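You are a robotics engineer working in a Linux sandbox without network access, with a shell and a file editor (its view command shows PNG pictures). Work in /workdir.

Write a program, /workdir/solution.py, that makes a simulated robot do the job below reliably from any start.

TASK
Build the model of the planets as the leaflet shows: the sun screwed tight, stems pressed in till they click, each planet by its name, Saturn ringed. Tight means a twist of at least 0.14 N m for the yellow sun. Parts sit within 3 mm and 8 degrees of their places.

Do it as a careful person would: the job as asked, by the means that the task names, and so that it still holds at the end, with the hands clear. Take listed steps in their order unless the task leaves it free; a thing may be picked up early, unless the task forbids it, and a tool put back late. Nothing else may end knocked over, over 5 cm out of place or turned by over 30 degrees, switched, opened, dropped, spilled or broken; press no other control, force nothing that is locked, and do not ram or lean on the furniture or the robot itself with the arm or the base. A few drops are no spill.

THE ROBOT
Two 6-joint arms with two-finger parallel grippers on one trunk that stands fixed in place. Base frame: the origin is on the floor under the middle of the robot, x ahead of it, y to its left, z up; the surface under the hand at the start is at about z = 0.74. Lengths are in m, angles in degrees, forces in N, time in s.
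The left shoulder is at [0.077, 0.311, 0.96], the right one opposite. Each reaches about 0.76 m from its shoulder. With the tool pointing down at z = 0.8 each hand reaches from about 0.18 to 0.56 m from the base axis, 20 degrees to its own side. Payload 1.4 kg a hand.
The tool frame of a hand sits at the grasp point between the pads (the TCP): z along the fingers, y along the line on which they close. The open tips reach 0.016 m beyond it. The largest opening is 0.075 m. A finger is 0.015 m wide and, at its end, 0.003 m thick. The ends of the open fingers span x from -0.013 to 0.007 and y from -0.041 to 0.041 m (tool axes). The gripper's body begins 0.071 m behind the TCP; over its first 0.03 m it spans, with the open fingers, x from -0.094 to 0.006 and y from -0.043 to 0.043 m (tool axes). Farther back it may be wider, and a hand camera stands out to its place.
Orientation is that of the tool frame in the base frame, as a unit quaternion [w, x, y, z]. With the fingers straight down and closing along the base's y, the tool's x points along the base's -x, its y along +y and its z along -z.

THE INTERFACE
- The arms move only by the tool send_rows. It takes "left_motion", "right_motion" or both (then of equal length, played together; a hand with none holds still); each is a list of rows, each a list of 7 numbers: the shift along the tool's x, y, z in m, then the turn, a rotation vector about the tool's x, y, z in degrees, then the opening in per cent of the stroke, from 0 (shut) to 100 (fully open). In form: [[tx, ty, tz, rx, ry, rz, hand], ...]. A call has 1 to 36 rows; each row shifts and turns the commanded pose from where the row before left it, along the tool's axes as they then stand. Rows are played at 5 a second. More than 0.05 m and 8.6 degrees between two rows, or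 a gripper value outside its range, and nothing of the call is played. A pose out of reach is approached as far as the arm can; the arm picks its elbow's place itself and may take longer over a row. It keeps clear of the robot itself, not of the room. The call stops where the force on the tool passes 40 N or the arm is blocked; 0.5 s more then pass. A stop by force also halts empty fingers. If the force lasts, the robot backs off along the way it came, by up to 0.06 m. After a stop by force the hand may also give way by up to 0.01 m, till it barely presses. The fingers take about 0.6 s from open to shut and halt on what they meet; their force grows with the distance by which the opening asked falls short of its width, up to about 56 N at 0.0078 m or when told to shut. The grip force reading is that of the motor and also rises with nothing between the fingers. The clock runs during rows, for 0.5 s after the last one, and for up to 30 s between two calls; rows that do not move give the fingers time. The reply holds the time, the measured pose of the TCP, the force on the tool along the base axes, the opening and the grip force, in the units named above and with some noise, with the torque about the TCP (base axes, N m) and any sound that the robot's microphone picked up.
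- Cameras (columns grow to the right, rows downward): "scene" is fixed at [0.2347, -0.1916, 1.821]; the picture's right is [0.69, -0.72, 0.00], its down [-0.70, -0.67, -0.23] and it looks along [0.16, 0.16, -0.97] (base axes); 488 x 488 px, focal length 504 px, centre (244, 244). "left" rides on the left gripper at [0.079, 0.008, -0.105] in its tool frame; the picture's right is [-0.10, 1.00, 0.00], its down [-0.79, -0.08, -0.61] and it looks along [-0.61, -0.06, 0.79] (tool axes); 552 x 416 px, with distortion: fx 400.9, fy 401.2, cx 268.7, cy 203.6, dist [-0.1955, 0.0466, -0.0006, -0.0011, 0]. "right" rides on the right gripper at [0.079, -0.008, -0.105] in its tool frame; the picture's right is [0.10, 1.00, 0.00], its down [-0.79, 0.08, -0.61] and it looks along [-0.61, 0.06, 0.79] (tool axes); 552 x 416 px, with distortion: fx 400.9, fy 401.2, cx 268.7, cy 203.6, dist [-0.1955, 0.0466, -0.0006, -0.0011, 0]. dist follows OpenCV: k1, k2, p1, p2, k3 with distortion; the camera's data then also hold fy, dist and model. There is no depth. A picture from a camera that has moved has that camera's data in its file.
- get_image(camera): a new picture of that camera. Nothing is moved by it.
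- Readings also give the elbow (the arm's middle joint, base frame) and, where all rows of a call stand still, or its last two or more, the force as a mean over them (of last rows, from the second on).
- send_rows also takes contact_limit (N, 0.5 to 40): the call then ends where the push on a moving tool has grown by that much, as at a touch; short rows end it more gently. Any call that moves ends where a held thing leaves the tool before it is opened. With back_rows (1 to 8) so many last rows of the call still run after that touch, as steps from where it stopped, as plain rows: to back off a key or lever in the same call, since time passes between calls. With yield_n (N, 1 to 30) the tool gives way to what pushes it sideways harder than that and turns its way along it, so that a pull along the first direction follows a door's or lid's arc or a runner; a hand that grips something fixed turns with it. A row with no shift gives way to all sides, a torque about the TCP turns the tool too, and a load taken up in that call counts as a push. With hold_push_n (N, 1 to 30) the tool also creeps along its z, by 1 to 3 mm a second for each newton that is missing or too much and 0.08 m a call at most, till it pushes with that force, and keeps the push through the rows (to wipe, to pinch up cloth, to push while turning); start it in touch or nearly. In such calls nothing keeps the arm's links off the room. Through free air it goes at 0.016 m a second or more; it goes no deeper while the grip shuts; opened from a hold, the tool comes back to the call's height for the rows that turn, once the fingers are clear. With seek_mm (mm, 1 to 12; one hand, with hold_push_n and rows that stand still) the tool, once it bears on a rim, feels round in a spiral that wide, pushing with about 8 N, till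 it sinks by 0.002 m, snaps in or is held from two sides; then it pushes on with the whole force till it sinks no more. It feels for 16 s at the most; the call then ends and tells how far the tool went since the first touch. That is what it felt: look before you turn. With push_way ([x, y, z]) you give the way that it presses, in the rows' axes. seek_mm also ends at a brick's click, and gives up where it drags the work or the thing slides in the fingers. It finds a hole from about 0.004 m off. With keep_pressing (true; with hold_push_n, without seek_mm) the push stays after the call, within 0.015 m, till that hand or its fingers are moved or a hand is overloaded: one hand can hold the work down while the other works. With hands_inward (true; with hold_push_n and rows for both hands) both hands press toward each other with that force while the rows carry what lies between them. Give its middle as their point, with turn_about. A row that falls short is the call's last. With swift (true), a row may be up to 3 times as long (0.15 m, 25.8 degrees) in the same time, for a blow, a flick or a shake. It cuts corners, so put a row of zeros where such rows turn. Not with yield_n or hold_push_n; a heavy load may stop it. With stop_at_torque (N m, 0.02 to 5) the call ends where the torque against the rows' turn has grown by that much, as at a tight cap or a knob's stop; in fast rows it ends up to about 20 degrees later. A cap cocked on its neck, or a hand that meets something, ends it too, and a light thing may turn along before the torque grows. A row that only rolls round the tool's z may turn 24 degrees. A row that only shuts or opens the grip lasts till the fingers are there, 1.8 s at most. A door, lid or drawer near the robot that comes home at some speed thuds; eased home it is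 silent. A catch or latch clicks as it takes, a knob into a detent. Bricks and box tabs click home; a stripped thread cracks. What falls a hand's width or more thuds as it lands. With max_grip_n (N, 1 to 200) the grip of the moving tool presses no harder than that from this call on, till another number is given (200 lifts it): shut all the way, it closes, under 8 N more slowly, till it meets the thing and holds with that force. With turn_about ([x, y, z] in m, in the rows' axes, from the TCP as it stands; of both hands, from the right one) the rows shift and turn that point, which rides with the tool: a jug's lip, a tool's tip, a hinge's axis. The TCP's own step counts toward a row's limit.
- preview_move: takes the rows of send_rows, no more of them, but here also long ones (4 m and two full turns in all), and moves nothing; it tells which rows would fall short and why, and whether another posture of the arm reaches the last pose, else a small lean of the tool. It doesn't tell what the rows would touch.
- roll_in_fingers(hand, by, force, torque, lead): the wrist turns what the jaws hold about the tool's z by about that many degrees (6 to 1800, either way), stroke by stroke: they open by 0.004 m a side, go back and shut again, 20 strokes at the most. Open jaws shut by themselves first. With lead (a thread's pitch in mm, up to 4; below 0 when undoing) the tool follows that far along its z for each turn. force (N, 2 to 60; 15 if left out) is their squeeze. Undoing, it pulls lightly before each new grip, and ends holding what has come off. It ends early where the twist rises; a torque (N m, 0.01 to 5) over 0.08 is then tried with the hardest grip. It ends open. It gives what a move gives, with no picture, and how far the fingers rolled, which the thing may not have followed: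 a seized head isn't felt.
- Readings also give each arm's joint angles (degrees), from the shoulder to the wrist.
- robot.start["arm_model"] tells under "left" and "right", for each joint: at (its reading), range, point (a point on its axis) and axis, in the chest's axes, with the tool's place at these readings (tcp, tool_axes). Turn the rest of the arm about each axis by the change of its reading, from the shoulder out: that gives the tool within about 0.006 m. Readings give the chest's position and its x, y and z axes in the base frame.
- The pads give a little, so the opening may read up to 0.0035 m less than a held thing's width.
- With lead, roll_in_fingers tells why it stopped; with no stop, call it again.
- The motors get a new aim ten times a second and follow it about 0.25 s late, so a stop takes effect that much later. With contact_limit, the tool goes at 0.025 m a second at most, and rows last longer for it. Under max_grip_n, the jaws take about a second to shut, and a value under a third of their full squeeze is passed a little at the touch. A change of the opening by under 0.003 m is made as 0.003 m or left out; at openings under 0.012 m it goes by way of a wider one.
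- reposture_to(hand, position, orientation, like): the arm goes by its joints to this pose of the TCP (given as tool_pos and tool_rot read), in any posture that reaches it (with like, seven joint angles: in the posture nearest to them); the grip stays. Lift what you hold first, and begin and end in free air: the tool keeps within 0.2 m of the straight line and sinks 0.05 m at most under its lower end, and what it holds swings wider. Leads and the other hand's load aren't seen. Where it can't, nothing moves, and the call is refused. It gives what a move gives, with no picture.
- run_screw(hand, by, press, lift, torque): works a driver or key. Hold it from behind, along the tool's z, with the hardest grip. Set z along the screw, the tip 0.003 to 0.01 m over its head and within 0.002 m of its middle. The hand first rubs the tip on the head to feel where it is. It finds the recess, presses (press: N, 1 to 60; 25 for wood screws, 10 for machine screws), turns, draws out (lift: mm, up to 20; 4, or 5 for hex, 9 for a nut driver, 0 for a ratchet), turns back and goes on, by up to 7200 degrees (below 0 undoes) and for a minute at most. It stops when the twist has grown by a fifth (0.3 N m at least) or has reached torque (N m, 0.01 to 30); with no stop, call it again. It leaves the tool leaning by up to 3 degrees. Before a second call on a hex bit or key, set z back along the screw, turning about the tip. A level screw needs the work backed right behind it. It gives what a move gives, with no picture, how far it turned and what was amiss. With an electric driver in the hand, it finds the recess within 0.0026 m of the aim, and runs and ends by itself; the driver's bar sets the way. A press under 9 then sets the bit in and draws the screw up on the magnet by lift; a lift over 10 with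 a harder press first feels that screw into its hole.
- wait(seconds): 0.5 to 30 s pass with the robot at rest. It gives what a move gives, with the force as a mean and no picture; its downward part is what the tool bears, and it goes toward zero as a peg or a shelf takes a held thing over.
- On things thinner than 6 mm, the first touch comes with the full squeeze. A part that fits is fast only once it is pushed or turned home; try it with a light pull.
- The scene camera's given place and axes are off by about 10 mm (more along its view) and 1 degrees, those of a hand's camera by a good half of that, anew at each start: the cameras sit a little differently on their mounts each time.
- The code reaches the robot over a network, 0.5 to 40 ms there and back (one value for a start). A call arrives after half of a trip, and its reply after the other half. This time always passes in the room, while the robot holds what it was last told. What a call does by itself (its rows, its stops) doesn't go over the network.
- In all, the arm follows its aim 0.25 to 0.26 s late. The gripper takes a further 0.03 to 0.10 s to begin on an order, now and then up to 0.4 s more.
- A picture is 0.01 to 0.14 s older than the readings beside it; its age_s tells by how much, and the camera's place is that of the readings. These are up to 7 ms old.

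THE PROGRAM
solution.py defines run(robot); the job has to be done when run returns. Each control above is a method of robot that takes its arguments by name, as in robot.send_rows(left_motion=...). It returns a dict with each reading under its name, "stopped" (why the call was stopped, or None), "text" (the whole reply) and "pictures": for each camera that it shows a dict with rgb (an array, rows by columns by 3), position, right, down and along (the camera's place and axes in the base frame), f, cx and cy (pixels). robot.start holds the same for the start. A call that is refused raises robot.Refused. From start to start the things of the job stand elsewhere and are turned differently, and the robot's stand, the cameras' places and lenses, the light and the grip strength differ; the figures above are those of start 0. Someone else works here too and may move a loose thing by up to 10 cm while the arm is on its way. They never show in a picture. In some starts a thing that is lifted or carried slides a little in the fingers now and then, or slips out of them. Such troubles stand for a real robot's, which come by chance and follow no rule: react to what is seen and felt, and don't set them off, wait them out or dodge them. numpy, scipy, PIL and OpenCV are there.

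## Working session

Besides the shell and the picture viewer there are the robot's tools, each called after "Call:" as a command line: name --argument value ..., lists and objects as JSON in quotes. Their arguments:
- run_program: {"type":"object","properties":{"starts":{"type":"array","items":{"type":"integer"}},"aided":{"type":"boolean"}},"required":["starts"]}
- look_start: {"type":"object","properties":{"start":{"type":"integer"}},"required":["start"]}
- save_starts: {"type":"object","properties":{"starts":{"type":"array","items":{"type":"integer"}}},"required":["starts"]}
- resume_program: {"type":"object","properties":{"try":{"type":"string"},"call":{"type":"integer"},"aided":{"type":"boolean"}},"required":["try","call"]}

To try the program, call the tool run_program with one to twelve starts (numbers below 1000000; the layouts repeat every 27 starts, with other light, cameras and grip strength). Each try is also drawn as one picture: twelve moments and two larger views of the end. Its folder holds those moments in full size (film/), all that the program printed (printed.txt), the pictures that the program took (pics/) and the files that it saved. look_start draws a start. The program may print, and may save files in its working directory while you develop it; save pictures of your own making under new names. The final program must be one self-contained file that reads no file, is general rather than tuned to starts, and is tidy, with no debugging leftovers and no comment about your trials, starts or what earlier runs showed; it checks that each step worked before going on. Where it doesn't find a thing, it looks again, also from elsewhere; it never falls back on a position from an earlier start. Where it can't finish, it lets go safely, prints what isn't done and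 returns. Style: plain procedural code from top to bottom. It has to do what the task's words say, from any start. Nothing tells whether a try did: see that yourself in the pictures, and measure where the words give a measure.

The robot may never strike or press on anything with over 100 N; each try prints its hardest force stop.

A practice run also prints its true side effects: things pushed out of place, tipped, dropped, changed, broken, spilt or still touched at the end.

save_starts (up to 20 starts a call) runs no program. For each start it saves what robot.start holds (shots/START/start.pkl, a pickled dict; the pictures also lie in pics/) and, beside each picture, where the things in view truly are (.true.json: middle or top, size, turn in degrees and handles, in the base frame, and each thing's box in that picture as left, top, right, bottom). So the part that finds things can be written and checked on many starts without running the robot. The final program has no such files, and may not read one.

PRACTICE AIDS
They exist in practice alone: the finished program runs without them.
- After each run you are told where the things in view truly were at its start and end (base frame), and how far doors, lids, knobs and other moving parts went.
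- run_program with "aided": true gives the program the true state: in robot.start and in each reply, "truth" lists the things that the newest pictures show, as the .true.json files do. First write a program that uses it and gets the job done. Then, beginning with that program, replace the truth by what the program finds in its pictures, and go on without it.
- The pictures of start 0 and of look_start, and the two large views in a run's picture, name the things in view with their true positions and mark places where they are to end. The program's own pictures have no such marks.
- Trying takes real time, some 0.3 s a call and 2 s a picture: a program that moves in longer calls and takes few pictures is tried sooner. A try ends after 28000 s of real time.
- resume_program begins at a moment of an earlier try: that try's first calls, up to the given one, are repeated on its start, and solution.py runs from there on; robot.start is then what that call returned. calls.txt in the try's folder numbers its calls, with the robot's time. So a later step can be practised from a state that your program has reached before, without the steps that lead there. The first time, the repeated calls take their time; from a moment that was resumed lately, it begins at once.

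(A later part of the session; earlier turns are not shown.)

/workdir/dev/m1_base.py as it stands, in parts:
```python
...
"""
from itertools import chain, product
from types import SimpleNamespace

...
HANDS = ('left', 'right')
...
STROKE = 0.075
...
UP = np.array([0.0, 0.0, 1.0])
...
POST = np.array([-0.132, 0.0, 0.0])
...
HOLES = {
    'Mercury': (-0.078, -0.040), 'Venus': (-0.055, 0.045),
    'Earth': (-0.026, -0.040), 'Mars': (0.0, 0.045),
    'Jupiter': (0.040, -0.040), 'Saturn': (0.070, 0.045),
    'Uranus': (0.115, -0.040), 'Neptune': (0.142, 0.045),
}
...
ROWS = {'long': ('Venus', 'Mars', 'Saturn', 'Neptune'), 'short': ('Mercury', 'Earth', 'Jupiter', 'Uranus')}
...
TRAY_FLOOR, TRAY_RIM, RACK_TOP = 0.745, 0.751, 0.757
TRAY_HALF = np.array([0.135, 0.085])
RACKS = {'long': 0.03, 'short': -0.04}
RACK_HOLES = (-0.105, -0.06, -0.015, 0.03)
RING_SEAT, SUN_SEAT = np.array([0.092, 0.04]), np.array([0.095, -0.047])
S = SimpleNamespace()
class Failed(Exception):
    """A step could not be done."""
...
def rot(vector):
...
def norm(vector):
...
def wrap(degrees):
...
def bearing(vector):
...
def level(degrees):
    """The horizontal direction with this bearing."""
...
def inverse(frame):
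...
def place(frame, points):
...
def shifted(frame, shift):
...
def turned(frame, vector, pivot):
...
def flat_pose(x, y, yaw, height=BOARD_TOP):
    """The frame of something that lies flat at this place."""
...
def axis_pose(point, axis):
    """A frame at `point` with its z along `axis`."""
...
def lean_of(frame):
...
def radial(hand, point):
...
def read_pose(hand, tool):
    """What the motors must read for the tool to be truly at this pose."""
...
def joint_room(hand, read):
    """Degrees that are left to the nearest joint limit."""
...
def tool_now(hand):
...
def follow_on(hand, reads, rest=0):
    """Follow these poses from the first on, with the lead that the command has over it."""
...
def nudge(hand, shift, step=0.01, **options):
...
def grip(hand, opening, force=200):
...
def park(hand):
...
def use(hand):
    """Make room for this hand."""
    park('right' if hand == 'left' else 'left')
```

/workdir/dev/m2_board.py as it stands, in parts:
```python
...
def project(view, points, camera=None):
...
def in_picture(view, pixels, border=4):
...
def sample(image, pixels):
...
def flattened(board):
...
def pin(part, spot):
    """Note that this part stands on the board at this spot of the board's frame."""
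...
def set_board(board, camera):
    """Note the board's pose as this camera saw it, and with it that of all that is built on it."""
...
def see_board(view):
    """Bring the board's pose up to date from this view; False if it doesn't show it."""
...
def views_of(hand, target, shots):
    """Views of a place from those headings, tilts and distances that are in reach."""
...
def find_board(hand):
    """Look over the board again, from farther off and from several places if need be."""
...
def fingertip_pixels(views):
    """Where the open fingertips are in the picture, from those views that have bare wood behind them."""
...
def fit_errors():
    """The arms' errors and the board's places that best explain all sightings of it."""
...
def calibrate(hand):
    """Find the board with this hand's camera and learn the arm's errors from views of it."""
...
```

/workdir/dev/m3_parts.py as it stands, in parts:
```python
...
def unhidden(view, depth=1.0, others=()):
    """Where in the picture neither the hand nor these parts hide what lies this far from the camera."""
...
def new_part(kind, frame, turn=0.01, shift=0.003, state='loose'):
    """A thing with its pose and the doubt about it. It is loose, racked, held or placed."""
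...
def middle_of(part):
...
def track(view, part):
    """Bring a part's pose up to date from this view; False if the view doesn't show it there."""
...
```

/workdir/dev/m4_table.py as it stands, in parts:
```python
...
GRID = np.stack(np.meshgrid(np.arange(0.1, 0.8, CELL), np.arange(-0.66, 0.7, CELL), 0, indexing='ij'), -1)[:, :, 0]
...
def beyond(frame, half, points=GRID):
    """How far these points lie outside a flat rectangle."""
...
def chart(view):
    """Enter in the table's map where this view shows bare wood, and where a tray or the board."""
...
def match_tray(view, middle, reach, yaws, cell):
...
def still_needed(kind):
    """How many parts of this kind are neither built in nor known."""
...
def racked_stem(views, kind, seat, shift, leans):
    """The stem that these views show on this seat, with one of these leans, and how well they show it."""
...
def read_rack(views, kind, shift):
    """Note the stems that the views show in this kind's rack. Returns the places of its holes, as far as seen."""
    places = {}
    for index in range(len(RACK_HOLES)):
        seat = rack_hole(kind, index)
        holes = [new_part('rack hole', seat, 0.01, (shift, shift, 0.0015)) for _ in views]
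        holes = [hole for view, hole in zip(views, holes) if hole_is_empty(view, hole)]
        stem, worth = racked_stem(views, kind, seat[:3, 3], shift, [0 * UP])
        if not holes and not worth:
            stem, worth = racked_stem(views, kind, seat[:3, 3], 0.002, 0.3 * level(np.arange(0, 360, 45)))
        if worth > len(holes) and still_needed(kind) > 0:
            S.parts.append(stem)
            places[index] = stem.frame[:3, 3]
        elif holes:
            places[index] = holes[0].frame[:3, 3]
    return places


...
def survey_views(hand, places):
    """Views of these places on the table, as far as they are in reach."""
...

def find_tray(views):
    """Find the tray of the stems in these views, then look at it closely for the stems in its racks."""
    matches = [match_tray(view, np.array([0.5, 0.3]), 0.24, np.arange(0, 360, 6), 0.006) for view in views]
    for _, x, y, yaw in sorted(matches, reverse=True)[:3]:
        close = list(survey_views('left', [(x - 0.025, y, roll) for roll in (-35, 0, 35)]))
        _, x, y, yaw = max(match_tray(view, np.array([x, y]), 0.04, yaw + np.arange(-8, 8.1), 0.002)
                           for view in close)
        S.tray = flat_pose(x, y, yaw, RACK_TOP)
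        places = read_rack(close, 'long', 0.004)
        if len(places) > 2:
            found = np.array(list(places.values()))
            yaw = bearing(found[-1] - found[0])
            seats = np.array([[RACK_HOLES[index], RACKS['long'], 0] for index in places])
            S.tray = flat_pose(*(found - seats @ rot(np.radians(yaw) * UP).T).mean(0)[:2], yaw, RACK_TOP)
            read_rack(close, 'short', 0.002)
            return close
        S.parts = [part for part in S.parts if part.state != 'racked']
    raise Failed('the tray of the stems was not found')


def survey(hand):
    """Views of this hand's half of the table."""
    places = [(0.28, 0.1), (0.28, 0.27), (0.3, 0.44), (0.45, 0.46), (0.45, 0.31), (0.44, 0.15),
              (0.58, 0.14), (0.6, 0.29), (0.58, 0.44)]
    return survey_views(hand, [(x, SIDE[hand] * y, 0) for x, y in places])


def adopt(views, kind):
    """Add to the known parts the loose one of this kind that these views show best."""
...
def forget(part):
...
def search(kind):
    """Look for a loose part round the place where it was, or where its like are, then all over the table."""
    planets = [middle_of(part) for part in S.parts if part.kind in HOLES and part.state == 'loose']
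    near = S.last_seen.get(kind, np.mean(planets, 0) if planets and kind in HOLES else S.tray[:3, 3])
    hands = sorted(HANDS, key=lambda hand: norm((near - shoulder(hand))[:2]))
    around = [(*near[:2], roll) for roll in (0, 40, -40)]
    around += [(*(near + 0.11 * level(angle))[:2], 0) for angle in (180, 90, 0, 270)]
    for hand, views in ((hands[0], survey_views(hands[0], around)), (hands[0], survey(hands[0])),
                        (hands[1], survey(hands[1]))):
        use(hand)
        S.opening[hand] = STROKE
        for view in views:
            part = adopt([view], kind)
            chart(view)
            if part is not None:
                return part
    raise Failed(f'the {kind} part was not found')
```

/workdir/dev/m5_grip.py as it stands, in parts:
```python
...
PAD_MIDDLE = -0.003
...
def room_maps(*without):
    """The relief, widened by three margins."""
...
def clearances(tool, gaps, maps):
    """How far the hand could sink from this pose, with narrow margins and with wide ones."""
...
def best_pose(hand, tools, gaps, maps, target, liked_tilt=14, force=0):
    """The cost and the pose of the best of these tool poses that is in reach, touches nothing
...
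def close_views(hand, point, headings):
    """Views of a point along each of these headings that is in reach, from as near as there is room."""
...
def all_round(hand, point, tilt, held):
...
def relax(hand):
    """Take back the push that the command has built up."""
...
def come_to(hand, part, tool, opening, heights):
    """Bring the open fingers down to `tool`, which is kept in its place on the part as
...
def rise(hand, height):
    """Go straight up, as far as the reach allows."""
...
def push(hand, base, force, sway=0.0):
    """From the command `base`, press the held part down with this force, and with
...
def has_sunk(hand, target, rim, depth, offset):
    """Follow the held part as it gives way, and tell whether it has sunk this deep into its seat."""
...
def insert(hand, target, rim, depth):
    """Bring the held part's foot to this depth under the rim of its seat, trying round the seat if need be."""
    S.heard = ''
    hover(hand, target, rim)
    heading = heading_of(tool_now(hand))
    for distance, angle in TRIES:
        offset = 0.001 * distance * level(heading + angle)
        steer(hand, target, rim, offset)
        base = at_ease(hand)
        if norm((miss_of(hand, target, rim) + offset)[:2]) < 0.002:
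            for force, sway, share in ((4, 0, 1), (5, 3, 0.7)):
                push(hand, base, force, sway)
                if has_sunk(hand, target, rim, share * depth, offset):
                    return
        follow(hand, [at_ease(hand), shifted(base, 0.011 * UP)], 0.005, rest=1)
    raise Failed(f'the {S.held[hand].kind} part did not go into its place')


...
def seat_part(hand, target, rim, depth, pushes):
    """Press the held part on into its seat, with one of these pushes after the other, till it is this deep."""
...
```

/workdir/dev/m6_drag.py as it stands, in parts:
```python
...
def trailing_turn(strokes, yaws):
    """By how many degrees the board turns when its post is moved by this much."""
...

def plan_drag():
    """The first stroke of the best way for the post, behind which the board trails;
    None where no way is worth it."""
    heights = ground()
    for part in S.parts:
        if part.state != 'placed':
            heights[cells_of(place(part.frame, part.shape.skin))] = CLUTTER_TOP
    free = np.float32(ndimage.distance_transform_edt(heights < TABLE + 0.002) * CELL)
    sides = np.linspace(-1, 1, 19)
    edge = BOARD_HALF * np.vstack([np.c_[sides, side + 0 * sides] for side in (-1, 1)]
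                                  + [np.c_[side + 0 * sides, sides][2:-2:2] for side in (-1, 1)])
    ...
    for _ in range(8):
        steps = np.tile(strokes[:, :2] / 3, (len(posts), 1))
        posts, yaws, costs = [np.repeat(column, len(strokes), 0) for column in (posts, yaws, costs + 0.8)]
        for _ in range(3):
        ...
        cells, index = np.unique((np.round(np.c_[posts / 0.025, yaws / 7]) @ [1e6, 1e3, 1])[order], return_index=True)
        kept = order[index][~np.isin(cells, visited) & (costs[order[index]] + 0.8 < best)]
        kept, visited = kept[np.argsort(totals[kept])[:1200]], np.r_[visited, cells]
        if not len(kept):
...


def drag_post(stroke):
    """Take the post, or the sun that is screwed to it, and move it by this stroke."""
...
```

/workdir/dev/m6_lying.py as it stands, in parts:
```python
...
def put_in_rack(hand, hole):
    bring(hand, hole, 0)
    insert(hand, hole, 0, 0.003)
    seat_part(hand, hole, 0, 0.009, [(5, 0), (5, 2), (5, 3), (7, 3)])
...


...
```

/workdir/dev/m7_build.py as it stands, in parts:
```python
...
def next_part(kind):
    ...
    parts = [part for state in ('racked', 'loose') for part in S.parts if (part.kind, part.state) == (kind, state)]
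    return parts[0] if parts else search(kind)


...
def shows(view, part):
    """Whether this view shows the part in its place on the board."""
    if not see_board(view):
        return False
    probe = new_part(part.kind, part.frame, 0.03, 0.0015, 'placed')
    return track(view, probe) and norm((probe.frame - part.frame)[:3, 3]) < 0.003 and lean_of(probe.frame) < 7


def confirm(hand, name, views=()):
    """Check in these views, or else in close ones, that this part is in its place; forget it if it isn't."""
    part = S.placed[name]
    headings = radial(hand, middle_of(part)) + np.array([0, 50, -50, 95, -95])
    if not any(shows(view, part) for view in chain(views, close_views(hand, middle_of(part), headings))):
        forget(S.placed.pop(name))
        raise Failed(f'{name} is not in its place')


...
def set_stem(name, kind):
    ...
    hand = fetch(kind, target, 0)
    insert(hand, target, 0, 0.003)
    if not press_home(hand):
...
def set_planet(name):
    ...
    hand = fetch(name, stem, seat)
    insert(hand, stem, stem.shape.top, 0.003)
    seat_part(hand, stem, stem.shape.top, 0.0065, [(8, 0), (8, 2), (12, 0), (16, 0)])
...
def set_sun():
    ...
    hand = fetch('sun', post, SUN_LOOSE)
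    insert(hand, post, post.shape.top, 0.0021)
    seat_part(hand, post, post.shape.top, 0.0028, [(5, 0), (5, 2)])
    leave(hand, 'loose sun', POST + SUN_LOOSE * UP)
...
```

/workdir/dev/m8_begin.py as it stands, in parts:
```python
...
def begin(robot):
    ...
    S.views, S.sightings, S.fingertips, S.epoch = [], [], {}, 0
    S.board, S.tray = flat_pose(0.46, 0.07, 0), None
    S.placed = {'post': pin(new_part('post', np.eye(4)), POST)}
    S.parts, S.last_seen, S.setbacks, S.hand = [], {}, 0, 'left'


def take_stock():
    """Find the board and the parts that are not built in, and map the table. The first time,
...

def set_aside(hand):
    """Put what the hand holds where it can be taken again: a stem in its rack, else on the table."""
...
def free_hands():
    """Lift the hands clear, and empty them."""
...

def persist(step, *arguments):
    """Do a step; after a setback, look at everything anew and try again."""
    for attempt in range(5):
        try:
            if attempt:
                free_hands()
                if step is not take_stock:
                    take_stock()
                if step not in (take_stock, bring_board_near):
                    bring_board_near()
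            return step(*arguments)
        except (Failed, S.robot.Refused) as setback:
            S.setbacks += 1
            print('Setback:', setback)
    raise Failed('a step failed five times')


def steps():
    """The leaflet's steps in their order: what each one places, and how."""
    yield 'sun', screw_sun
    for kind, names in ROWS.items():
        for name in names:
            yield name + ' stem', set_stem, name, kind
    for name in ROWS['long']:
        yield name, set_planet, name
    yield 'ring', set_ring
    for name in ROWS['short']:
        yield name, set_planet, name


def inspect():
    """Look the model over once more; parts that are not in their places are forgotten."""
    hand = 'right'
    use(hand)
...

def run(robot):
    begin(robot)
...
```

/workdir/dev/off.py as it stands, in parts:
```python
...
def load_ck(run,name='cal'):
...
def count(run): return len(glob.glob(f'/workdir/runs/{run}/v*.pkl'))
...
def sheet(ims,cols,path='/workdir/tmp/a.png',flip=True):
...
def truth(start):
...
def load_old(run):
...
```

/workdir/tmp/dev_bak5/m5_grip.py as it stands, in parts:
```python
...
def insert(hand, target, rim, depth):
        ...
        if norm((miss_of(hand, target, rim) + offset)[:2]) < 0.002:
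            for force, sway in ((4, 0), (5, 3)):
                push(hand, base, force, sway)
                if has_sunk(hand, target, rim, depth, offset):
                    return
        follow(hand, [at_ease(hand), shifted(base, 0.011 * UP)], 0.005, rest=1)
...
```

```bash
cd /workdir/dev; python3 - <<'EOF'
def sub(f, a, b):
    s=open(f).read()
    assert s.count(a)==1, (f,a,s.count(a))
    open(f,'w').write(s.replace(a,b))
f='m5_grip.py'
sub(f,'''            for force, sway, share in ((4, 0, 1), (5, 3, 0.7)):
                push(hand, base, force, sway)
                if has_sunk(hand, target, rim, share * depth, offset):
''','''            for force, sway in ((4, 0), (5, 3)):
                push(hand, base, force, sway)
                if has_sunk(hand, target, rim, depth, offset):
''')
f='m7_build.py'
sub(f,"insert(hand, target, 0, 0.003)","insert(hand, target, 0, 0.0065)")
sub(f,"insert(hand, stem, stem.shape.top, 0.003)","insert(hand, stem, stem.shape.top, 0.0055)")
sub(f,"insert(hand, post, post.shape.top, 0.0021)","insert(hand, post, post.shape.top, 0.003)")
sub(f,"seat_part(hand, post, post.shape.top, 0.0028,","seat_part(hand, post, post.shape.top, 0.0035,")
sub('m6_lying.py',"insert(hand, hole, 0, 0.003)","insert(hand, hole, 0, 0.006)")
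EOF
cat /tmp/t3.py; grep -h -E "grip25|max_grip_n': 25" /workdir/runs/040_start*/printed.txt | head -5 | cut -c1-200; sed -n 1,60p /workdir/runs/040_start59/printed.txt | cut -c1-190
```

```text
exec(open('/workdir/dev/off.py').read())
load_ck('040_start60','take_stock'); S.board_seen_from=None
ims=[]
def box(f,half): return beyond(f,np.array(half))<0
for s in range(27):
    T=truth(s); st=[t for t in T if 'stem' in t['name']]; N=lambda n:[np.array(t['centre']) for t in T if n in t['name']][0]
    L=sorted([np.array(t['centre']) for t in st if 'long' in t['name']],key=lambda c:c[0]); yaw=bearing(L[-1]-L[0])
    o=N('ring')-rot(np.radians(yaw)*UP)@np.r_[RING_SEAT,0]; S.tray=flat_pose(*o[:2],yaw,RACK_TOP)
    b=[t for t in T if 'board' in t['name']][0]; S.board=flat_pose(*b['centre'][:2],b['yaw'])
    P=np.array([t['centre'] for t in T if t['name'].endswith(' planet')]); c=(P.max(0)+P.min(0))/2
    S.bare=~(box(S.tray,TRAY_HALF+.002)|box(flat_pose(*c[:2],0),[.147,.083])|(GRID[...,0]>0.70)); S.low=np.ones_like(S.bare)
    S.parts=[new_part('short',axis_pose(np.array(t['centre'])-.015*level(t['yaw']-90),level(t['yaw']-90))) for t in st if t['tilt']>45]
    H=relief(); im=cv2.applyColorMap(np.uint8(np.clip((H-0.738)/0.06,0,1)**.6*255),cv2.COLORMAP_TURBO)
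    aw=lambda b: awkwardness(place(b,POST)[:2],np.array(bearing(b[:3,0]))); a0=aw(S.board); n=0; t0=time.time(); rng=np.random.default_rng(s)
    for k in range(10):
        k=plan_drag()
        if k is None: break
        n+=1; post=place(S.board,POST); y=bearing(S.board[:3,0]); k=k*rng.uniform(.85,1.05); g=rng.uniform(.8,1.15)
        for _ in range(6): y+=g*trailing_turn(k/6,y); post=post+k/6
        S.board=flat_pose(*(post-POST[0]*level(y))[:2],y)
        cv2.circle(im,tuple(int(v) for v in cells_of(post)[::-1]),3,(255,255,255),-1)
    h=np.array([place(S.board,hole(x)) for x in HOLES])
    print(s,round(a0),'->',round(aw(S.board),1),'strokes',n,'yaw',round(bearing(S.board[:3,0])),'minx',h[:,0].min().round(3),'L',norm((h-shoulder('left'))[:,:2]).max().round(3),'R',norm((h-shoulder('right'))[:,:2]).max().round(3),'post',place(S.board,POST)[:2].round(3),'t',round((time.time()-t0)/(n+1),1))
    c=np.array(cells_of(place(S.board,np.array([[1,1,0],[1,-1,0],[-1,-1,0],[-1,1,0]])*np.r_[BOARD_HALF,0]))).T[:,::-1]
    cv2.polylines(im,[np.int32(c)],True,(255,255,255),2); im=cv2.resize(im[::-1,::-1][40:,60:-100],None,fx=.55,fy=.55,interpolation=cv2.INTER_AREA); cv2.putText(im,str(s),(3,14),0,0.5,(255,255,255),1); ims.append(im)
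sheet(ims,5,flip=False)
[173 c94] l {'max_grip_n': 25} stop: None F [-2.0, 0.3, -0.2] gap 0.0138 tool [334.4 149.3 788.2] tilt14.9 cmd-read [-0.2 -0.5 -0.3] []
[194 c115] l {'max_grip_n': 25} stop: None F [1.8, 0.1, 0.0] gap 0.0138 tool [322. 118.9 789. ] tilt14.9 cmd-read [-2.1 0.7 -1.6] []
[217 c133] l {'max_grip_n': 25} stop: None F [-1.7, 2.1, 0.0] gap 0.0138 tool [238.7 119.3 792.2] tilt9.6 cmd-read [ 2.5 -1.6 1.4] []
[360 c211] l {'max_grip_n': 25} stop: None F [1.2, -1.4, 1.4] gap 0.0138 tool [305.8 66.8 788.5] tilt14.8 cmd-read [ 0.2 0.6 -0.7] []
[380 c228] l {'max_grip_n': 25} stop: None F [0.9, 0.1, 1.5] gap 0.0138 tool [260.7 142. 789.2] tilt14.9 cmd-read [-0.2 1.3 -0.8] []
[158 c83] board [510.7 140.7 762. ] -114.6 parts post[566 261 762] long[424 456 786] long[469 457 786] long[515 459 786] long[560 459 786] short[469 388 773] short[515 389 772] short[560 390
[158 c83] DONE take_stock 158 s, wall 165
checkpoint take_stock call 83 t 158.5
[168 c85] travel l [560.1 261.1 830.8] head-4 tilt15 room38
[168 c86] v41 post/placed ok q0.71 s1.00 at[568.1 259.9 762.6] d[-2.4 -0.6 0.1] lean0.8 intool[ 9.4 -0.5 68.2]
[170 c89] v42 post/placed ok q0.76 s1.00 at[568.6 260. 761.8] d[-0.3 0.1 0.9] lean1.0 intool[ 4.8 -1.1 43.4]
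[176 c94] l {'max_grip_n': 25} stop: None F [-2.0, 0.4, -0.6] gap 0.0138 tool [563.4 261.2 789.1] tilt15.1 cmd-read [0.3 0.9 2.2] []
[183 c99] l {'max_grip_n': 200} stop: None F [2.0, 0.4, 0.1] gap 0.04 tool [460.4 261.5 784.8] tilt13.6 cmd-read [ 2.9 -0.6 4.3] []
[192 c104] travel l [464.9 263.3 829.9] head-5 tilt15 room55
[192 c105] v44 post/placed ok q0.75 s1.00 at[472.9 264. 761.3] d[-2.1 1.5 0.3] lean0.7 intool[ 9.5 1.5 67.9]
[193 c107] v45 post/placed ok q0.73 s1.00 at[473. 264.2 761. ] d[0. 0.2 0.3] lean0.9 intool[ 5.1 0.9 44.5]
[196 c109] l {'max_grip_n': 25} stop: None F [0.9, -0.5, 0.5] gap 0.0138 tool [466.1 264. 788.1] tilt14.7 cmd-read [1.1 0.7 1.8] []
[203 c114] l {'max_grip_n': 200} stop: None F [0.0, 1.1, -0.7] gap 0.0397 tool [370.7 270.4 784.2] tilt11.8 cmd-read [ 1.8 -0.5 2.8] []
[211 c118] travel l [379.7 270. 829.5] head-5 tilt15 room54
[211 c119] v47 post/placed ok q0.72 s1.00 at[386.7 270. 760.5] d[-1.2 0.6 0.5] lean0.7 intool[12.4 -0.6 69.5]
[213 c122] v48 post/placed ok q0.76 s1.00 at[387.2 270.7 760.4] d[-0.4 0.8 0.2] lean0.9 intool[ 4.5 0.3 43.3]
[217 c125] l {'max_grip_n': 25} stop: None F [0.2, -1.1, 0.2] gap 0.0138 tool [380.5 271.7 788. ] tilt14.9 cmd-read [ 1.  0. -1.2] []
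[223 c130] l {'max_grip_n': 200} stop: None F [0.8, -0.4, -1.6] gap 0.04 tool [338.8 253.7 785.9] tilt15.2 cmd-read [ 0.7 -0.5 0.3] []
[231 c134] travel l [340.3 255.2 829.5] head-9 tilt15 room45
[231 c135] v50 post/placed ok q0.72 s1.00 at[347.8 255.4 760.5] d[-1.5 1.3 0.6] lean0.8 intool[12.5 2.1 70.6]
[232 c137] v51 post/placed ok q0.76 s1.00 at[348.3 255.3 760.3] d[-0.5 0.  0.4] lean1.0 intool[ 4.9 0. 45.8]
[237 c142] l {'max_grip_n': 25} stop: None F [0.3, -0.6, 0.4] gap 0.0138 tool [341.3 256.1 788.3] tilt14.8 cmd-read [ 2.1 -0.3 0.6] []
[244 c147] l {'max_grip_n': 200} stop: None F [0.3, 0.2, -1.3] gap 0.04 tool [265. 229.9 787.2] tilt12.9 cmd-read [ 1.7 -0.9 0.3] []
[248 c150] DONE bring_board_near 89 s, wall 249
checkpoint bring_board_near call 150 t 247.8
[253 c151] travel l [622. 382.2 822.5] head8 tilt25 room24
[253 c152] v53 sun/loose ok q0.92 s1.00 at[626.8 383.2 773.6] d[-1.2 0.3 -3.6] lean0.0 intool[18. -0.4 49.3]
[257 c157] v54 sun/loose ok q0.94 s1.00 at[627.1 381.1 774.8] d[-0.5 -2.2 -1.1] lean0.0 intool[ 8.7 0. 25.1]
[262 c162] l {'max_grip_n': 200} stop: None F [3.8, 0.0, -0.3] gap 0.0589 tool [620.1 380.6 773.8] tilt24.6 cmd-read [ 0.9 -4. -1.7] []
[263 c164] l {'max_grip_n': 200} stop: None F [2.5, 0.7, 0.5] gap 0.0518 tool [620.9 380.1 777. ] tilt24.9 cmd-read [ 1.8 -3.8 -1.2] []
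[266 c166] TOOK sun left tilt25 room33
[266 c167] v55 sun/held q0.76/0.79 s0.79 d[ 0.3 -0.2 0.5] lean0.6 intool[-4.5 -0.2 5.1] gap0.0518
[272 c169] travel l [204.5 250.9 925. ] head-19 tilt0 room25
[272 c170] v56 sun/held q0.84/0.82 s0.79 d[0.3 0. 0. ] lean24.6 intool[-4.2 -0.1 5.1] gap0.0518
[274 c171] travel l [265.9 230.2 870.4] head-19 tilt25 room27
[274 c172] v57 sun/held q0.87/0.89 s0.79 d[-0. -0. -0.1] lean0.8 intool[-4.2 -0.2 5. ] gap0.0518
[274 c172] v57 post/placed ok q0.72 s0.97 at[274. 228.1 759.8] d[-0.2 0.3 0.4] lean0.4 intool[ 33.9  2.7 104.7]
[276 c174] v58 sun/held q0.89/0.89 s0.79 d[-0. 0. 0.] lean0.2 intool[-4.2 -0.1 5. ] gap0.0518
[276 c174] v58 post/placed ok q0.73 s1.00 at[274. 228.2 759.6] d[-0.3 0.3 0.8] lean0.7 intool[33.8 1.3 87.2]
[277 c176] v59 sun/held q0.87/0.77 s0.81 d[-0. -0. 0.] lean0.1 intool[-4.2 -0.2 5.1] gap0.0518
[277 c176] v59 post/placed ok q0.74 s0.94 at[274. 228.3 759.8] d[-0.3 0.2 0.7] lean0.5 intool[28.1 0.3 74.4]
[278 c177]   nudge [ 0.1 0.2 -2. ] off [-0.  0.3 8.9] F [-1.3, -0.5, 0.5]
[279 c178]   nudge [ 0. -0.2 -2. ] off [0.1 0.5 7. ] F [0.1, -0.5, 1.1]
[280 c179]   nudge [-0.1 -0.3 -2. ] off [-0.9 0.1 4.4] F [-0.8, 0.8, 0.6]
[280 c180] v60 sun/held q0.68/0.82 s0.79 d[-0.2 -0.1 0.7] lean0.1 intool[-4.4 -0.3 5.8] gap0.0518
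[280 c180] v60 post/placed ok q0.79 s0.80 at[273.4 227.6 760.4] d[-0.2 0.2 0.4] lean0.3 intool[24.8 -0.7 68.6]
[280 c181]   nudge [-0.1 -0.3 -2. ] off [1.1 0.4 1.4] F [-0.4, 1.2, 1.8]
[281 c182]   nudge [-0.7 -0.2 0. ] off [1.1 0.4 1.4] F [0.2, 0.7, 0.9]
[282 c183]   nudge [-0.7 -0.2 0. ] off [ 0.9 -0.5 1.7] F [1.8, 0.3, -0.3]
[282 c184] v61 sun/held q0.82/0.84 s0.79 d[-0.1 -0.  0.1] lean0.1 intool[-4.5 -0.3 5.9] gap0.0518
[282 c184] v61 post/placed ok q0.80 s0.78 at[273.4 227.4 760.4] d[-0.2 0.2 0.6] lean0.4 intool[25. -0.2 66.8]
[283 c185]   nudge [-0.6 0.2 -2. ] off [-0.9 -0.4 -0.6] F [-0.1, 0.7, 0.5]
[284 c186] push4/0 off [-1.5 -0.1 -2.3] lean0.2 F [1.6, 0.3, 2.6] T [-0.05, 0.01, -0.05] lead [-0.5  0.4  0.2  1.9  0.1 -0.3]  []
[284 c187] v62 sun/held q0.79/0.76 s0.79 d[-0.  0.  0.1] lean0.2 intool[-4.6 -0.3 6. ] gap0.0518
[284 c187] v62 post/placed ok q0.82 s0.64 at[272.5 227.5 760.1] d[-0.1 0.2 0.4] lean0.2 intool[22.  0. 64.1]
[284 c187] sunk? False [-0.5 -0.2 -2.1] est [271.9 227.2 824. ] true ('planet board', [0.347, 0.11, 0.77], 0)
[293 c189] push5/3 off [-2.2 -0.4 -4.5] lean0.5 F [3.8, -1.7, -0.8] T [-0.05, 0.15, 0.06] lead [-0.3  0.   0.2  2.6  0.6 -0.3]  []
[293 c190] v63 sun/held q0.76/0.76 s0.79 d[0.1 0.1 0. ] lean0.5 intool[-4.5 -0.2 6. ] gap0.0518
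[293 c190] v63 post/placed ok q0.83 s0.59 at[269.8 227.6 760.4] d[-0.2 0.2 0.5] lean0.3 intool[21.6 0.3 61.4]
[293 c190] sunk? True [ 0.4 -0.4 -4.8] est [270.4 227.2 821.6] true ('planet board', [0.346, 0.11, 0.77], 0)
```

```bash
cd /workdir/dev; python3 - <<'EOF'
def sub(f, a, b):
    s=open(f).read()
    assert s.count(a)==1, (f,a,s.count(a))
    open(f,'w').write(s.replace(a,b))
f='m6_drag.py'
sub(f,'''def plan_drag():
    """The first stroke of the best way for the post, behind which the board trails;
    None where no way is worth it."""''','''def plan_drag(price):
    """The first stroke of the best way for the post, behind which the board trails;
    None where no way is worth this price a stroke."""''')
sub(f,"(posts, yaws, costs + 0.8)]","(posts, yaws, costs + price)]")
sub(f,"(costs[order[index]] + 0.8 < best)]","(costs[order[index]] + price < best)]")
s=open(f).read()
i=s.index('def drag_post(stroke):')
s=s[:i]+'''def trailing(stroke):
    """The motions of the board, one after the other, while its post is moved by this stroke."""
    post, yaw, turn = place(S.board, POST), bearing(S.board[:3, 0]), 0
    count = 1 + int(norm(stroke) / 0.008)
    for step in range(1, count + 1):
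        turn += trailing_turn(stroke / count, yaw + turn)
        yield shifted(turned(np.eye(4), np.radians(turn) * UP, post), stroke * step / count)


def drag_post(stroke):
    """Take the post, or the sun that is screwed to it, and move it by this stroke."""
    post, motions = S.placed['post'], list(trailing(stroke))
    handle, height, ahead, gaps = ((S.placed['sun'], 0, 0.004, (0.054, 0.072)) if 'sun' in S.placed
                                   else (post, 0.019, 0.011, (0.014, 0.04)))
    point, held, maps = place(handle.frame, height * UP), [PAD_MIDDLE, 0, ahead], room_maps(post, handle)
    plans = []
    for hand in HANDS:
        for tilt in range(0, 56, 5):
            tools = [tool for tool in all_round(hand, point, tilt, held)[6:-6]
                     if joint_room(hand, shifted(motions[-1] @ tool, 0.2 * stroke)) > 5
                     and clearances(motions[-1] @ tool, gaps[:1], maps)[0] > 0]
            cost, tool = best_pose(hand, tools, gaps, maps, point)
            plans.append((cost + 8 * (hand != S.hand), hand, tool))
    _, hand, tool = min(plans, key=lambda plan: plan[0])
    if tool is None:
        raise Failed('the board lies out of reach')
    use(hand)
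    come_to(hand, handle, tool, gaps[1], (0.04, 0.015))
    grip(hand, 0)
    start = tool_now(hand)
    free = follow_on(hand, [read_pose(hand, motion @ start) for motion in [np.eye(4)] + motions])
    for _ in range(2):
        lag = (motions[-1] @ start - tool_now(hand))[:3, 3]
        free = free and nudge(hand, np.clip(lag, -0.02, 0.02), 0.008)
    relax(hand)
    set_board(flattened(tool_now(hand) @ inverse(start) @ S.board), None)
    grip(hand, gaps[1])
    rise(hand, 0.04)
    S.opening[hand] = STROKE
    chart(find_board(hand))


def bring_board_near():
    """Draw the board to where the hands reach its holes well. The sun, if it served as
    the handle, is then to be tightened again."""
    for count in range(12):
        stroke = None if 'loose sun' in S.placed else plan_drag(0.8 + 0.2 * count + 6 * ('sun' in S.placed))
        if stroke is None:
            break
        drag_post(stroke)
    if count and 'sun' in S.placed:
        S.placed['loose sun'] = S.placed.pop('sun')
'''
open(f,'w').write(s)
sub('m1_base.py','''    park('right' if hand == 'left' else 'left')
''','''    park('right' if hand == 'left' else 'left')
    S.hand = hand
''')
EOF
sed -i 's/for k in range(10):/for k in range(12):/; s/k=plan_drag()/k=plan_drag(.8+.2*k)/' /tmp/t3.py; python3 /tmp/t3.py
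```

```text
0 35 -> 5.6 strokes 2 yaw -145 minx 0.264 L 0.472 R 0.555 post [0.489 0.119] t 0.1
1 61 -> 11.6 strokes 5 yaw 78 minx 0.26 L 0.482 R 0.508 post [ 0.288 -0.138] t 0.2
2 34 -> 7.5 strokes 4 yaw 25 minx 0.307 L 0.518 R 0.591 post [ 0.256 -0.046] t 0.2
3 27 -> 4.3 strokes 3 yaw -38 minx 0.285 L 0.532 R 0.551 post [0.267 0.15 ] t 0.1
4 26 -> 3.2 strokes 3 yaw -42 minx 0.272 L 0.526 R 0.526 post [0.258 0.149] t 0.1
5 37 -> 7.1 strokes 4 yaw -56 minx 0.289 L 0.506 R 0.576 post [0.292 0.223] t 0.1
6 29 -> 3.6 strokes 3 yaw -36 minx 0.274 L 0.534 R 0.535 post [0.254 0.126] t 0.1
7 21 -> 5.7 strokes 3 yaw -42 minx 0.294 L 0.534 R 0.553 post [0.281 0.17 ] t 0.1
8 24 -> 3.5 strokes 3 yaw 26 minx 0.291 L 0.53 R 0.55 post [ 0.242 -0.093] t 0.1
9 37 -> 6.4 strokes 2 yaw -145 minx 0.265 L 0.463 R 0.569 post [0.49  0.137] t 0.2
10 41 -> 10.3 strokes 3 yaw 40 minx 0.287 L 0.459 R 0.608 post [ 0.257 -0.035] t 0.2
11 43 -> 6.1 strokes 2 yaw -144 minx 0.261 L 0.485 R 0.529 post [0.483 0.091] t 0.1
12 35 -> 14.2 strokes 3 yaw -167 minx 0.257 L 0.445 R 0.612 post [0.513 0.144] t 0.2
13 39 -> 5.6 strokes 5 yaw -37 minx 0.279 L 0.558 R 0.519 post [0.259 0.093] t 0.2
14 34 -> 9.2 strokes 3 yaw 22 minx 0.296 L 0.495 R 0.605 post [ 0.242 -0.009] t 0.2
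15 31 -> 7.9 strokes 6 yaw -110 minx 0.247 L 0.456 R 0.525 post [0.371 0.196] t 0.2
16 45 -> 5.8 strokes 5 yaw 94 minx 0.272 L 0.445 R 0.562 post [ 0.338 -0.073] t 0.2
17 36 -> 5.8 strokes 2 yaw -139 minx 0.265 L 0.458 R 0.561 post [0.478 0.144] t 0.2
18 31 -> 2.4 strokes 4 yaw -47 minx 0.28 L 0.53 R 0.529 post [0.273 0.163] t 0.1
19 46 -> 15.1 strokes 2 yaw -166 minx 0.262 L 0.445 R 0.622 post [0.518 0.154] t 0.2
20 26 -> 4.7 strokes 3 yaw 32 minx 0.301 L 0.523 R 0.564 post [ 0.259 -0.093] t 0.1
21 41 -> 4.9 strokes 5 yaw 88 minx 0.279 L 0.446 R 0.559 post [ 0.321 -0.08 ] t 0.2
22 44 -> 8.5 strokes 5 yaw 62 minx 0.269 L 0.432 R 0.583 post [ 0.272 -0.064] t 0.1
23 45 -> 6.2 strokes 3 yaw -146 minx 0.267 L 0.472 R 0.562 post [0.494 0.122] t 0.1
24 22 -> 3.6 strokes 3 yaw -41 minx 0.275 L 0.519 R 0.541 post [0.261 0.167] t 0.1
25 46 -> 15.6 strokes 2 yaw -168 minx 0.255 L 0.436 R 0.626 post [0.513 0.16 ] t 0.2
26 38 -> 14.7 strokes 3 yaw 109 minx 0.259 L 0.42 R 0.622 post [0.391 0.004] t 0.3
```

View /workdir/tmp/a.png

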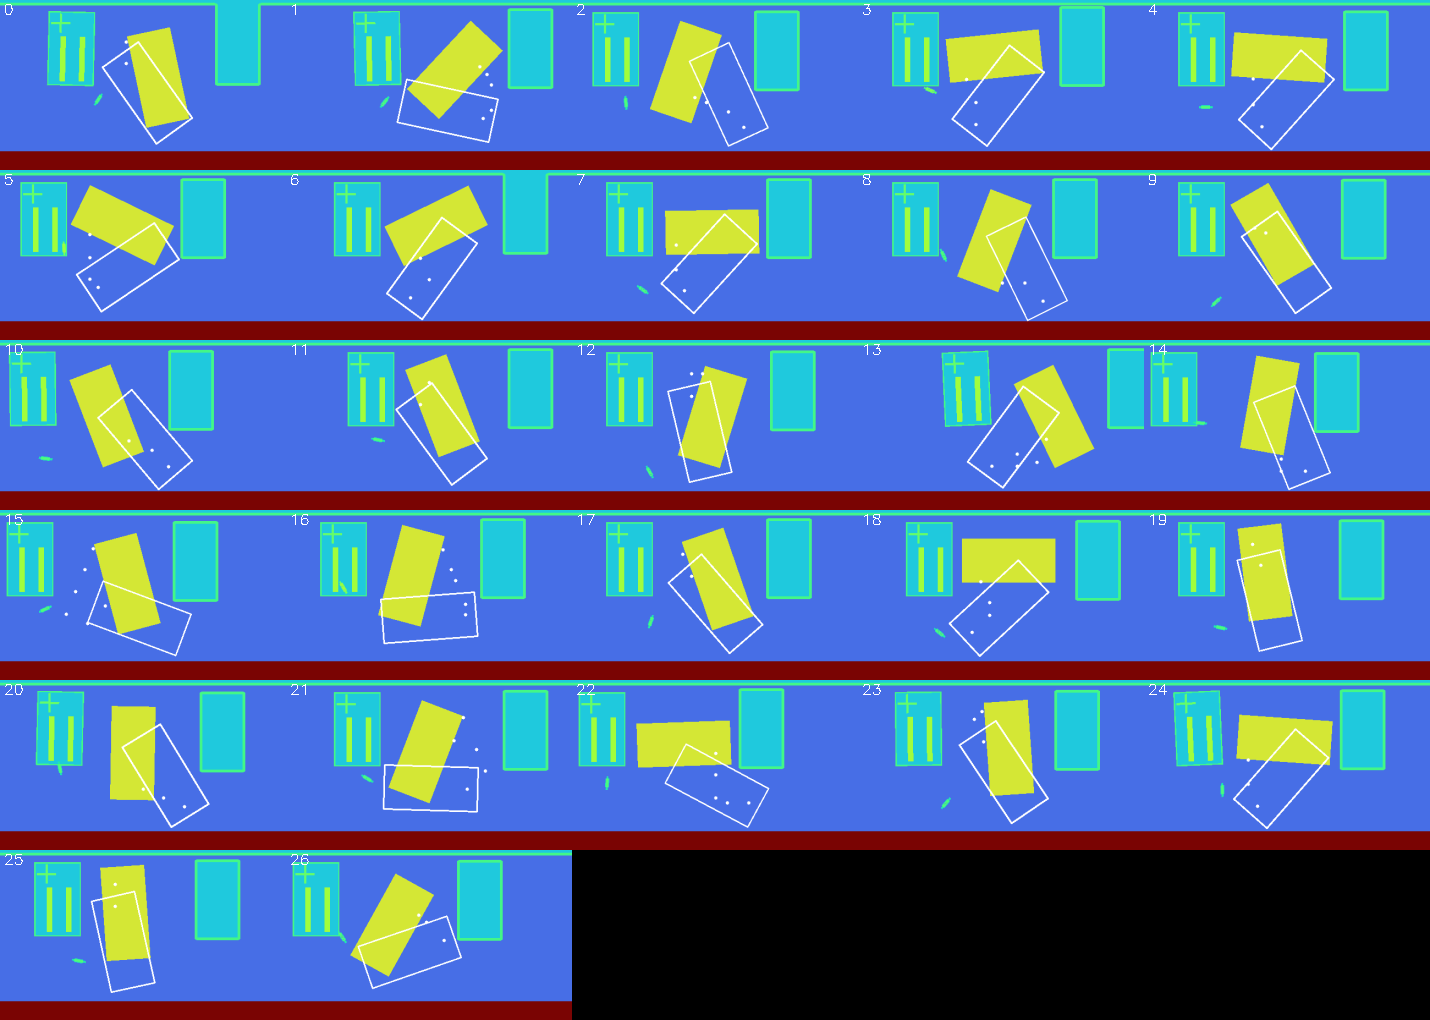

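```bash
cd /workdir/dev; python3 - <<'EOF'
def sub(f, a, b):
    s=open(f).read()
    assert s.count(a)==1, (f,a,s.count(a))
    open(f,'w').write(s.replace(a,b))
f='m4_table.py'
sub(f,'''            stem, worth = racked_stem(views, kind, seat[:3, 3], 0.002, 0.3 * level(np.arange(0, 360, 45)))
''','''            stem, worth = racked_stem(views, kind, seat[:3, 3], 0.002, 0.3 * level(np.arange(0, 360, 45)))
            worth *= worth > 1
''')
s=open(f).read()
i=s.index('def find_tray(views):'); j=s.index('def survey(hand):')
s=s[:i]+'''def find_tray(views):
    """Find the tray of the stems, where it was or in these views, and look at it closely for
    the stems in its racks. Returns the close views."""
    matches = [match_tray(view, np.array([0.5, 0.3]), 0.24, np.arange(0, 360, 6), 0.006) for view in views]
    guesses = [flat_pose(x, y, yaw + flip) for _, x, y, yaw in sorted(matches, reverse=True)[:2] for flip in (0, 180)]
    for guess in [S.tray] * (S.tray is not None) + guesses:
        close = list(survey_views('left', [(*place(guess, [-0.05, 0, 0])[:2], roll) for roll in (-35, 0, 35)]))
        yaws = bearing(guess[:3, 0]) + np.arange(-8, 8.1)
        _, x, y, yaw = max(match_tray(view, guess[:3, 3], 0.04, yaws, 0.002) for view in close or views)
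        S.tray = flat_pose(x, y, yaw, RACK_TOP)
        places = read_rack(close, 'long', 0.004)
        if len(places) > 2:
            found = np.array(list(places.values()))
            yaw = bearing(found[-1] - found[0])
            seats = np.array([[RACK_HOLES[index], RACKS['long'], 0] for index in places])
            S.tray = flat_pose(*(found - seats @ rot(np.radians(yaw) * UP).T).mean(0)[:2], yaw, RACK_TOP)
            read_rack(close, 'short', 0.002)
            return close
        S.parts = [part for part in S.parts if part.state != 'racked']
    S.tray = None
    if any(still_needed(kind) for kind in ROWS):
        raise Failed('the tray of the stems was not found')
    return []


'''+s[j:]
open(f,'w').write(s)
sub(f,'''    """Look for a loose part round the place where it was, or where its like are, then all over the table."""
    planets = [middle_of(part) for part in S.parts if part.kind in HOLES and part.state == 'loose']
    near = S.last_seen.get(kind, np.mean(planets, 0) if planets and kind in HOLES else S.tray[:3, 3])
''','''    """Look for a loose part round the place where it was, or where its like are, then all over the table."""
    like = [middle_of(part) for part in S.parts if (part.kind in HOLES) == (kind in HOLES) and part.state != 'placed']
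    near = S.last_seen.get(kind, np.mean(like or [S.board[:3, 3]], 0))
''')

f='m7_build.py'
sub(f,'''    return parts[0] if parts else search(kind)
''','''    S.wanted = parts[0] if parts else search(kind)
    return S.wanted
''')
sub(f,'''    if not see_board(view):
        return False
    probe = new_part(part.kind, part.frame, 0.03, 0.0015, 'placed')
    return track(view, probe) and norm((probe.frame - part.frame)[:3, 3]) < 0.003 and lean_of(probe.frame) < 7
''','''    doubt = 0.0015 if see_board(view) else 0.0035
    probe = new_part(part.kind, part.frame, 0.03, doubt, 'placed')
    return track(view, probe) and norm((probe.frame - part.frame)[:3, 3]) < 2 * doubt and lean_of(probe.frame) < 7
''')
sub(f,'''    """Check in these views, or else in close ones, that this part is in its place; forget it if it isn't."""
    part = S.placed[name]
    headings = radial(hand, middle_of(part)) + np.array([0, 50, -50, 95, -95])
    if not any(shows(view, part) for view in chain(views, close_views(hand, middle_of(part), headings))):
''','''    """Check in these views, or else in new ones, that this part is in its place; forget it if it isn't."""
    part = S.placed[name]
    close = close_views(hand, middle_of(part), radial(hand, middle_of(part)) + np.array([0, 50, -50, 95, -95]))
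    wide = views_of(hand, (middle_of(part) + S.board[:3, 3]) / 2, [(0, 10, 0.28), (60, 10, 0.28), (-60, 10, 0.28)])
    if not any(shows(view, part) for view in chain(views, close, wide)):
''')

f='m8_begin.py'
sub(f,'''    S.board, S.tray = flat_pose(0.46, 0.07, 0), None
    S.placed = {'post': pin(new_part('post', np.eye(4)), POST)}
    S.parts, S.last_seen, S.setbacks, S.hand = [], {}, 0, 'left'
''','''    S.board, S.board_seen_from, S.tray = flat_pose(0.46, 0.07, 0), None, None
    S.placed = {'post': pin(new_part('post', np.eye(4)), POST)}
    S.parts, S.last_seen, S.wanted, S.setbacks, S.hand = [], {}, None, 0, 'left'
''')
s=open(f).read()
i=s.index('def take_stock():'); j=s.index('def set_aside(hand):')
s=s[:i]+'''def survey_with(hand):
    """Views of the board and of this hand's half of the table. The first time, they calibrate the hand."""
    use(hand)
    S.opening[hand] = STROKE
    if hand in S.fingertips:
        S.views.append(find_board(hand))
    else:
        calibrate(hand)
    views = list(survey(hand))
    S.views += views
    if hand not in S.fingertips:
        S.fingertips[hand] = views[0], fingertip_pixels([view for view in S.views if view.hand == hand])
        fit_errors()
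    return views


def take_stock():
    """Find the board and the parts that are not built in, and map the table."""
    for part in [part for part in S.parts if part.state != 'placed']:
        forget(part)
    S.bare, S.low = np.zeros(GRID.shape[:2], bool), np.zeros(GRID.shape[:2], bool)
    right, left = survey_with('right'), survey_with('left')
    S.parts = [pin(S.placed['post'], POST)] + [part for part in S.parts if part.kind != 'post']
    close, kinds = find_tray(left), ['sun', 'ring', *ROWS, *HOLES]
    for kind in kinds:
        for _ in range(still_needed(kind)):
            if kind in HOLES:
                adopt(right, kind)
            elif kind in ROWS or not adopt(close, kind):
                adopt(close + left, kind)
    for view in S.views + close:
        chart(view)
    S.views.clear()
    for kind in kinds:
        with suppress(Failed):
            for _ in range(still_needed(kind)):
                search(kind)


'''+s[j:]
i=s.index('def persist(step'); j=s.index('def inspect():')
s=s[:i]+'''def persist(step, *arguments):
    """Do a step. After a setback look anew, in turn for its part and at everything, and try again."""
    for attempt in range(8):
        try:
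            if attempt:
                free_hands()
                if S.wanted is not None and S.wanted.state == 'loose':
                    forget(S.wanted)
                if attempt % 2 == 0 and step is not take_stock:
                    take_stock()
                    bring_board_near()
            step(*arguments)
            return True
        except (Failed, S.robot.Refused, ValueError) as setback:
            S.setbacks += 1
            print('Setback:', setback)
    return False


def steps():
    """The leaflet's steps in their order: what each one places, on what, and how."""
    yield 'sun', 'post', screw_sun
    for kind, names in ROWS.items():
        for name in names:
            yield name + ' stem', 'post', set_stem, name, kind
    for name in ROWS['long']:
        yield name, name + ' stem', set_planet, name
    yield 'ring', 'Saturn', set_ring
    for name in ROWS['short']:
        yield name, name + ' stem', set_planet, name


'''+s[j:]
i=s.index('def run(robot):')
s=s[:i]+'''def undone():
    return [name for name, *_ in steps() if name not in S.placed]


def leave_table():
    free_hands()
    for hand in HANDS:
        park(hand)


def run(robot):
    begin(robot)
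    if persist(take_stock):
        persist(bring_board_near)
        for _ in range(2):
            for name, base, *step in steps():
                if name not in S.placed and base in S.placed and not persist(*step):
                    persist(free_hands)
            persist(inspect)
            if not undone():
                break
    if not persist(leave_table):
        print('The hands could not be cleared.')
    print('Not done: ' + ', '.join(undone()) if undone() else 'The model is built.')
'''
open(f,'w').write(s)
sub('m1_base.py','from itertools import chain, product\n','from contextlib import suppress\nfrom itertools import chain, product\n')
EOF
cat > /tmp/lay.py <<'EOF'
exec(open('/workdir/dev/off.py').read())
load_ck('040_start60','take_stock'); S.board_seen_from=None
def box(f,half): return beyond(f,np.array(half))<0
def layout(s):
    T=truth(s); st=[t for t in T if 'stem' in t['name']]; N=lambda n:[np.array(t['centre']) for t in T if n in t['name']][0]
    L=sorted([np.array(t['centre']) for t in st if 'long' in t['name']],key=lambda c:c[0]); yaw=bearing(L[-1]-L[0])
    o=N('ring')-rot(np.radians(yaw)*UP)@np.r_[RING_SEAT,0]; S.tray=flat_pose(*o[:2],yaw,RACK_TOP)
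    b=[t for t in T if 'board' in t['name']][0]; S.board=flat_pose(*b['centre'][:2],b['yaw'])
    P=np.array([t['centre'] for t in T if t['name'].endswith(' planet')]); c=(P.max(0)+P.min(0))/2
    S.bare=~(box(S.tray,TRAY_HALF+.002)|box(flat_pose(*c[:2],0),[.147,.083])|(GRID[...,0]>0.70)); S.low=np.ones_like(S.bare)
    S.parts=[new_part('short',axis_pose(np.array(t['centre'])-.015*level(t['yaw']-90),level(t['yaw']-90))) for t in st if t['tilt']>45]
    return T
EOF
cat > /tmp/t.py <<'EOF'
exec(open('/tmp/lay.py').read())
for s in range(27):
    T=layout(s)
    for t in T:
        if 'stem' in t['name'] and t['tilt']>5:
            p=S.parts[0] if t['tilt']>45 else None
            if p is None: print(s,t); continue
            body=place(p.frame,p.shape.skin[(p.shape.skin[:,2]>=0)&(p.shape.skin[:,2]<=.03)]); out=beyond(S.tray,TRAY_HALF,body)
            if out.min()<0.03: print(s,t['name'],'tray frame',(place(inverse(S.tray),t['centre'])*1e3).round(),'z',t['centre'][2],'axis',round(wrap(t['yaw']-90-bearing(S.tray[:3,0]))),'tilt',t['tilt'],'body out',(out.min()*1e3).round(),(out.max()*1e3).round())
EOF
python3 /tmp/t.py
```

```text
3 short silver stem tray frame [-149.  -53.   -8.] z 0.749 axis 66 tilt 103 body out 2.0 26.0
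5 short silver stem tray frame [-105.  -74.   -6.] z 0.751 axis 4 tilt 90 body out -18.0 -4.0
8 short silver stem tray frame [-132. -102.  -11.] z 0.746 axis -155 tilt 90 body out 5.0 29.0
14 short silver stem tray frame [-123.  -96.  -11.] z 0.746 axis -95 tilt 90 body out -4.0 26.0
16 short silver stem tray frame [-102.    1.   -6.] z 0.751 axis 30 tilt 90 body out -49.0 -17.0
20 short silver stem tray frame [-146.   -3.  -11.] z 0.746 axis -168 tilt 90 body out -5.0 27.0
26 short silver stem tray frame [-137.  -95.  -11.] z 0.746 axis 34 tilt 90 body out -3.0 23.0
```

```bash
cd /workdir/dev; cat > /tmp/t.py <<'EOF'
exec(open('/workdir/dev/off.py').read())
ims=[]
def crop(v,c):
    p=project(v,np.array(c)); im=v.d['rgb8'][...,::-1]
    return cv2.resize(cv2.getRectSubPix(im,(150,150),tuple(float(x) for x in p)),None,fx=2.4,fy=2.4,interpolation=cv2.INTER_CUBIC)
for run,s in [('009_start3',3),('010_start5',5),('009_start14',14),('010_start16',16),('010_start20',20),('010_start26',26)]:
    vs=[v for v in load_old(run) if v.hand=='left']
    c=[t['centre'] for t in truth(s) if 'stem' in t['name'] and t['tilt']>45][0]
    vs=[v for v in vs if in_picture(v,project(v,np.array(c)),40) and sample(unhidden(v),project(v,np.array([c])))[0]>0]
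    vs.sort(key=lambda v:norm(v.camera[:3,3]-c))
    ims+=[crop(v,c) for v in (vs+vs)[:2]]
sheet(ims,4)
EOF
python3 /tmp/t.py
```

```text
(no output)
```

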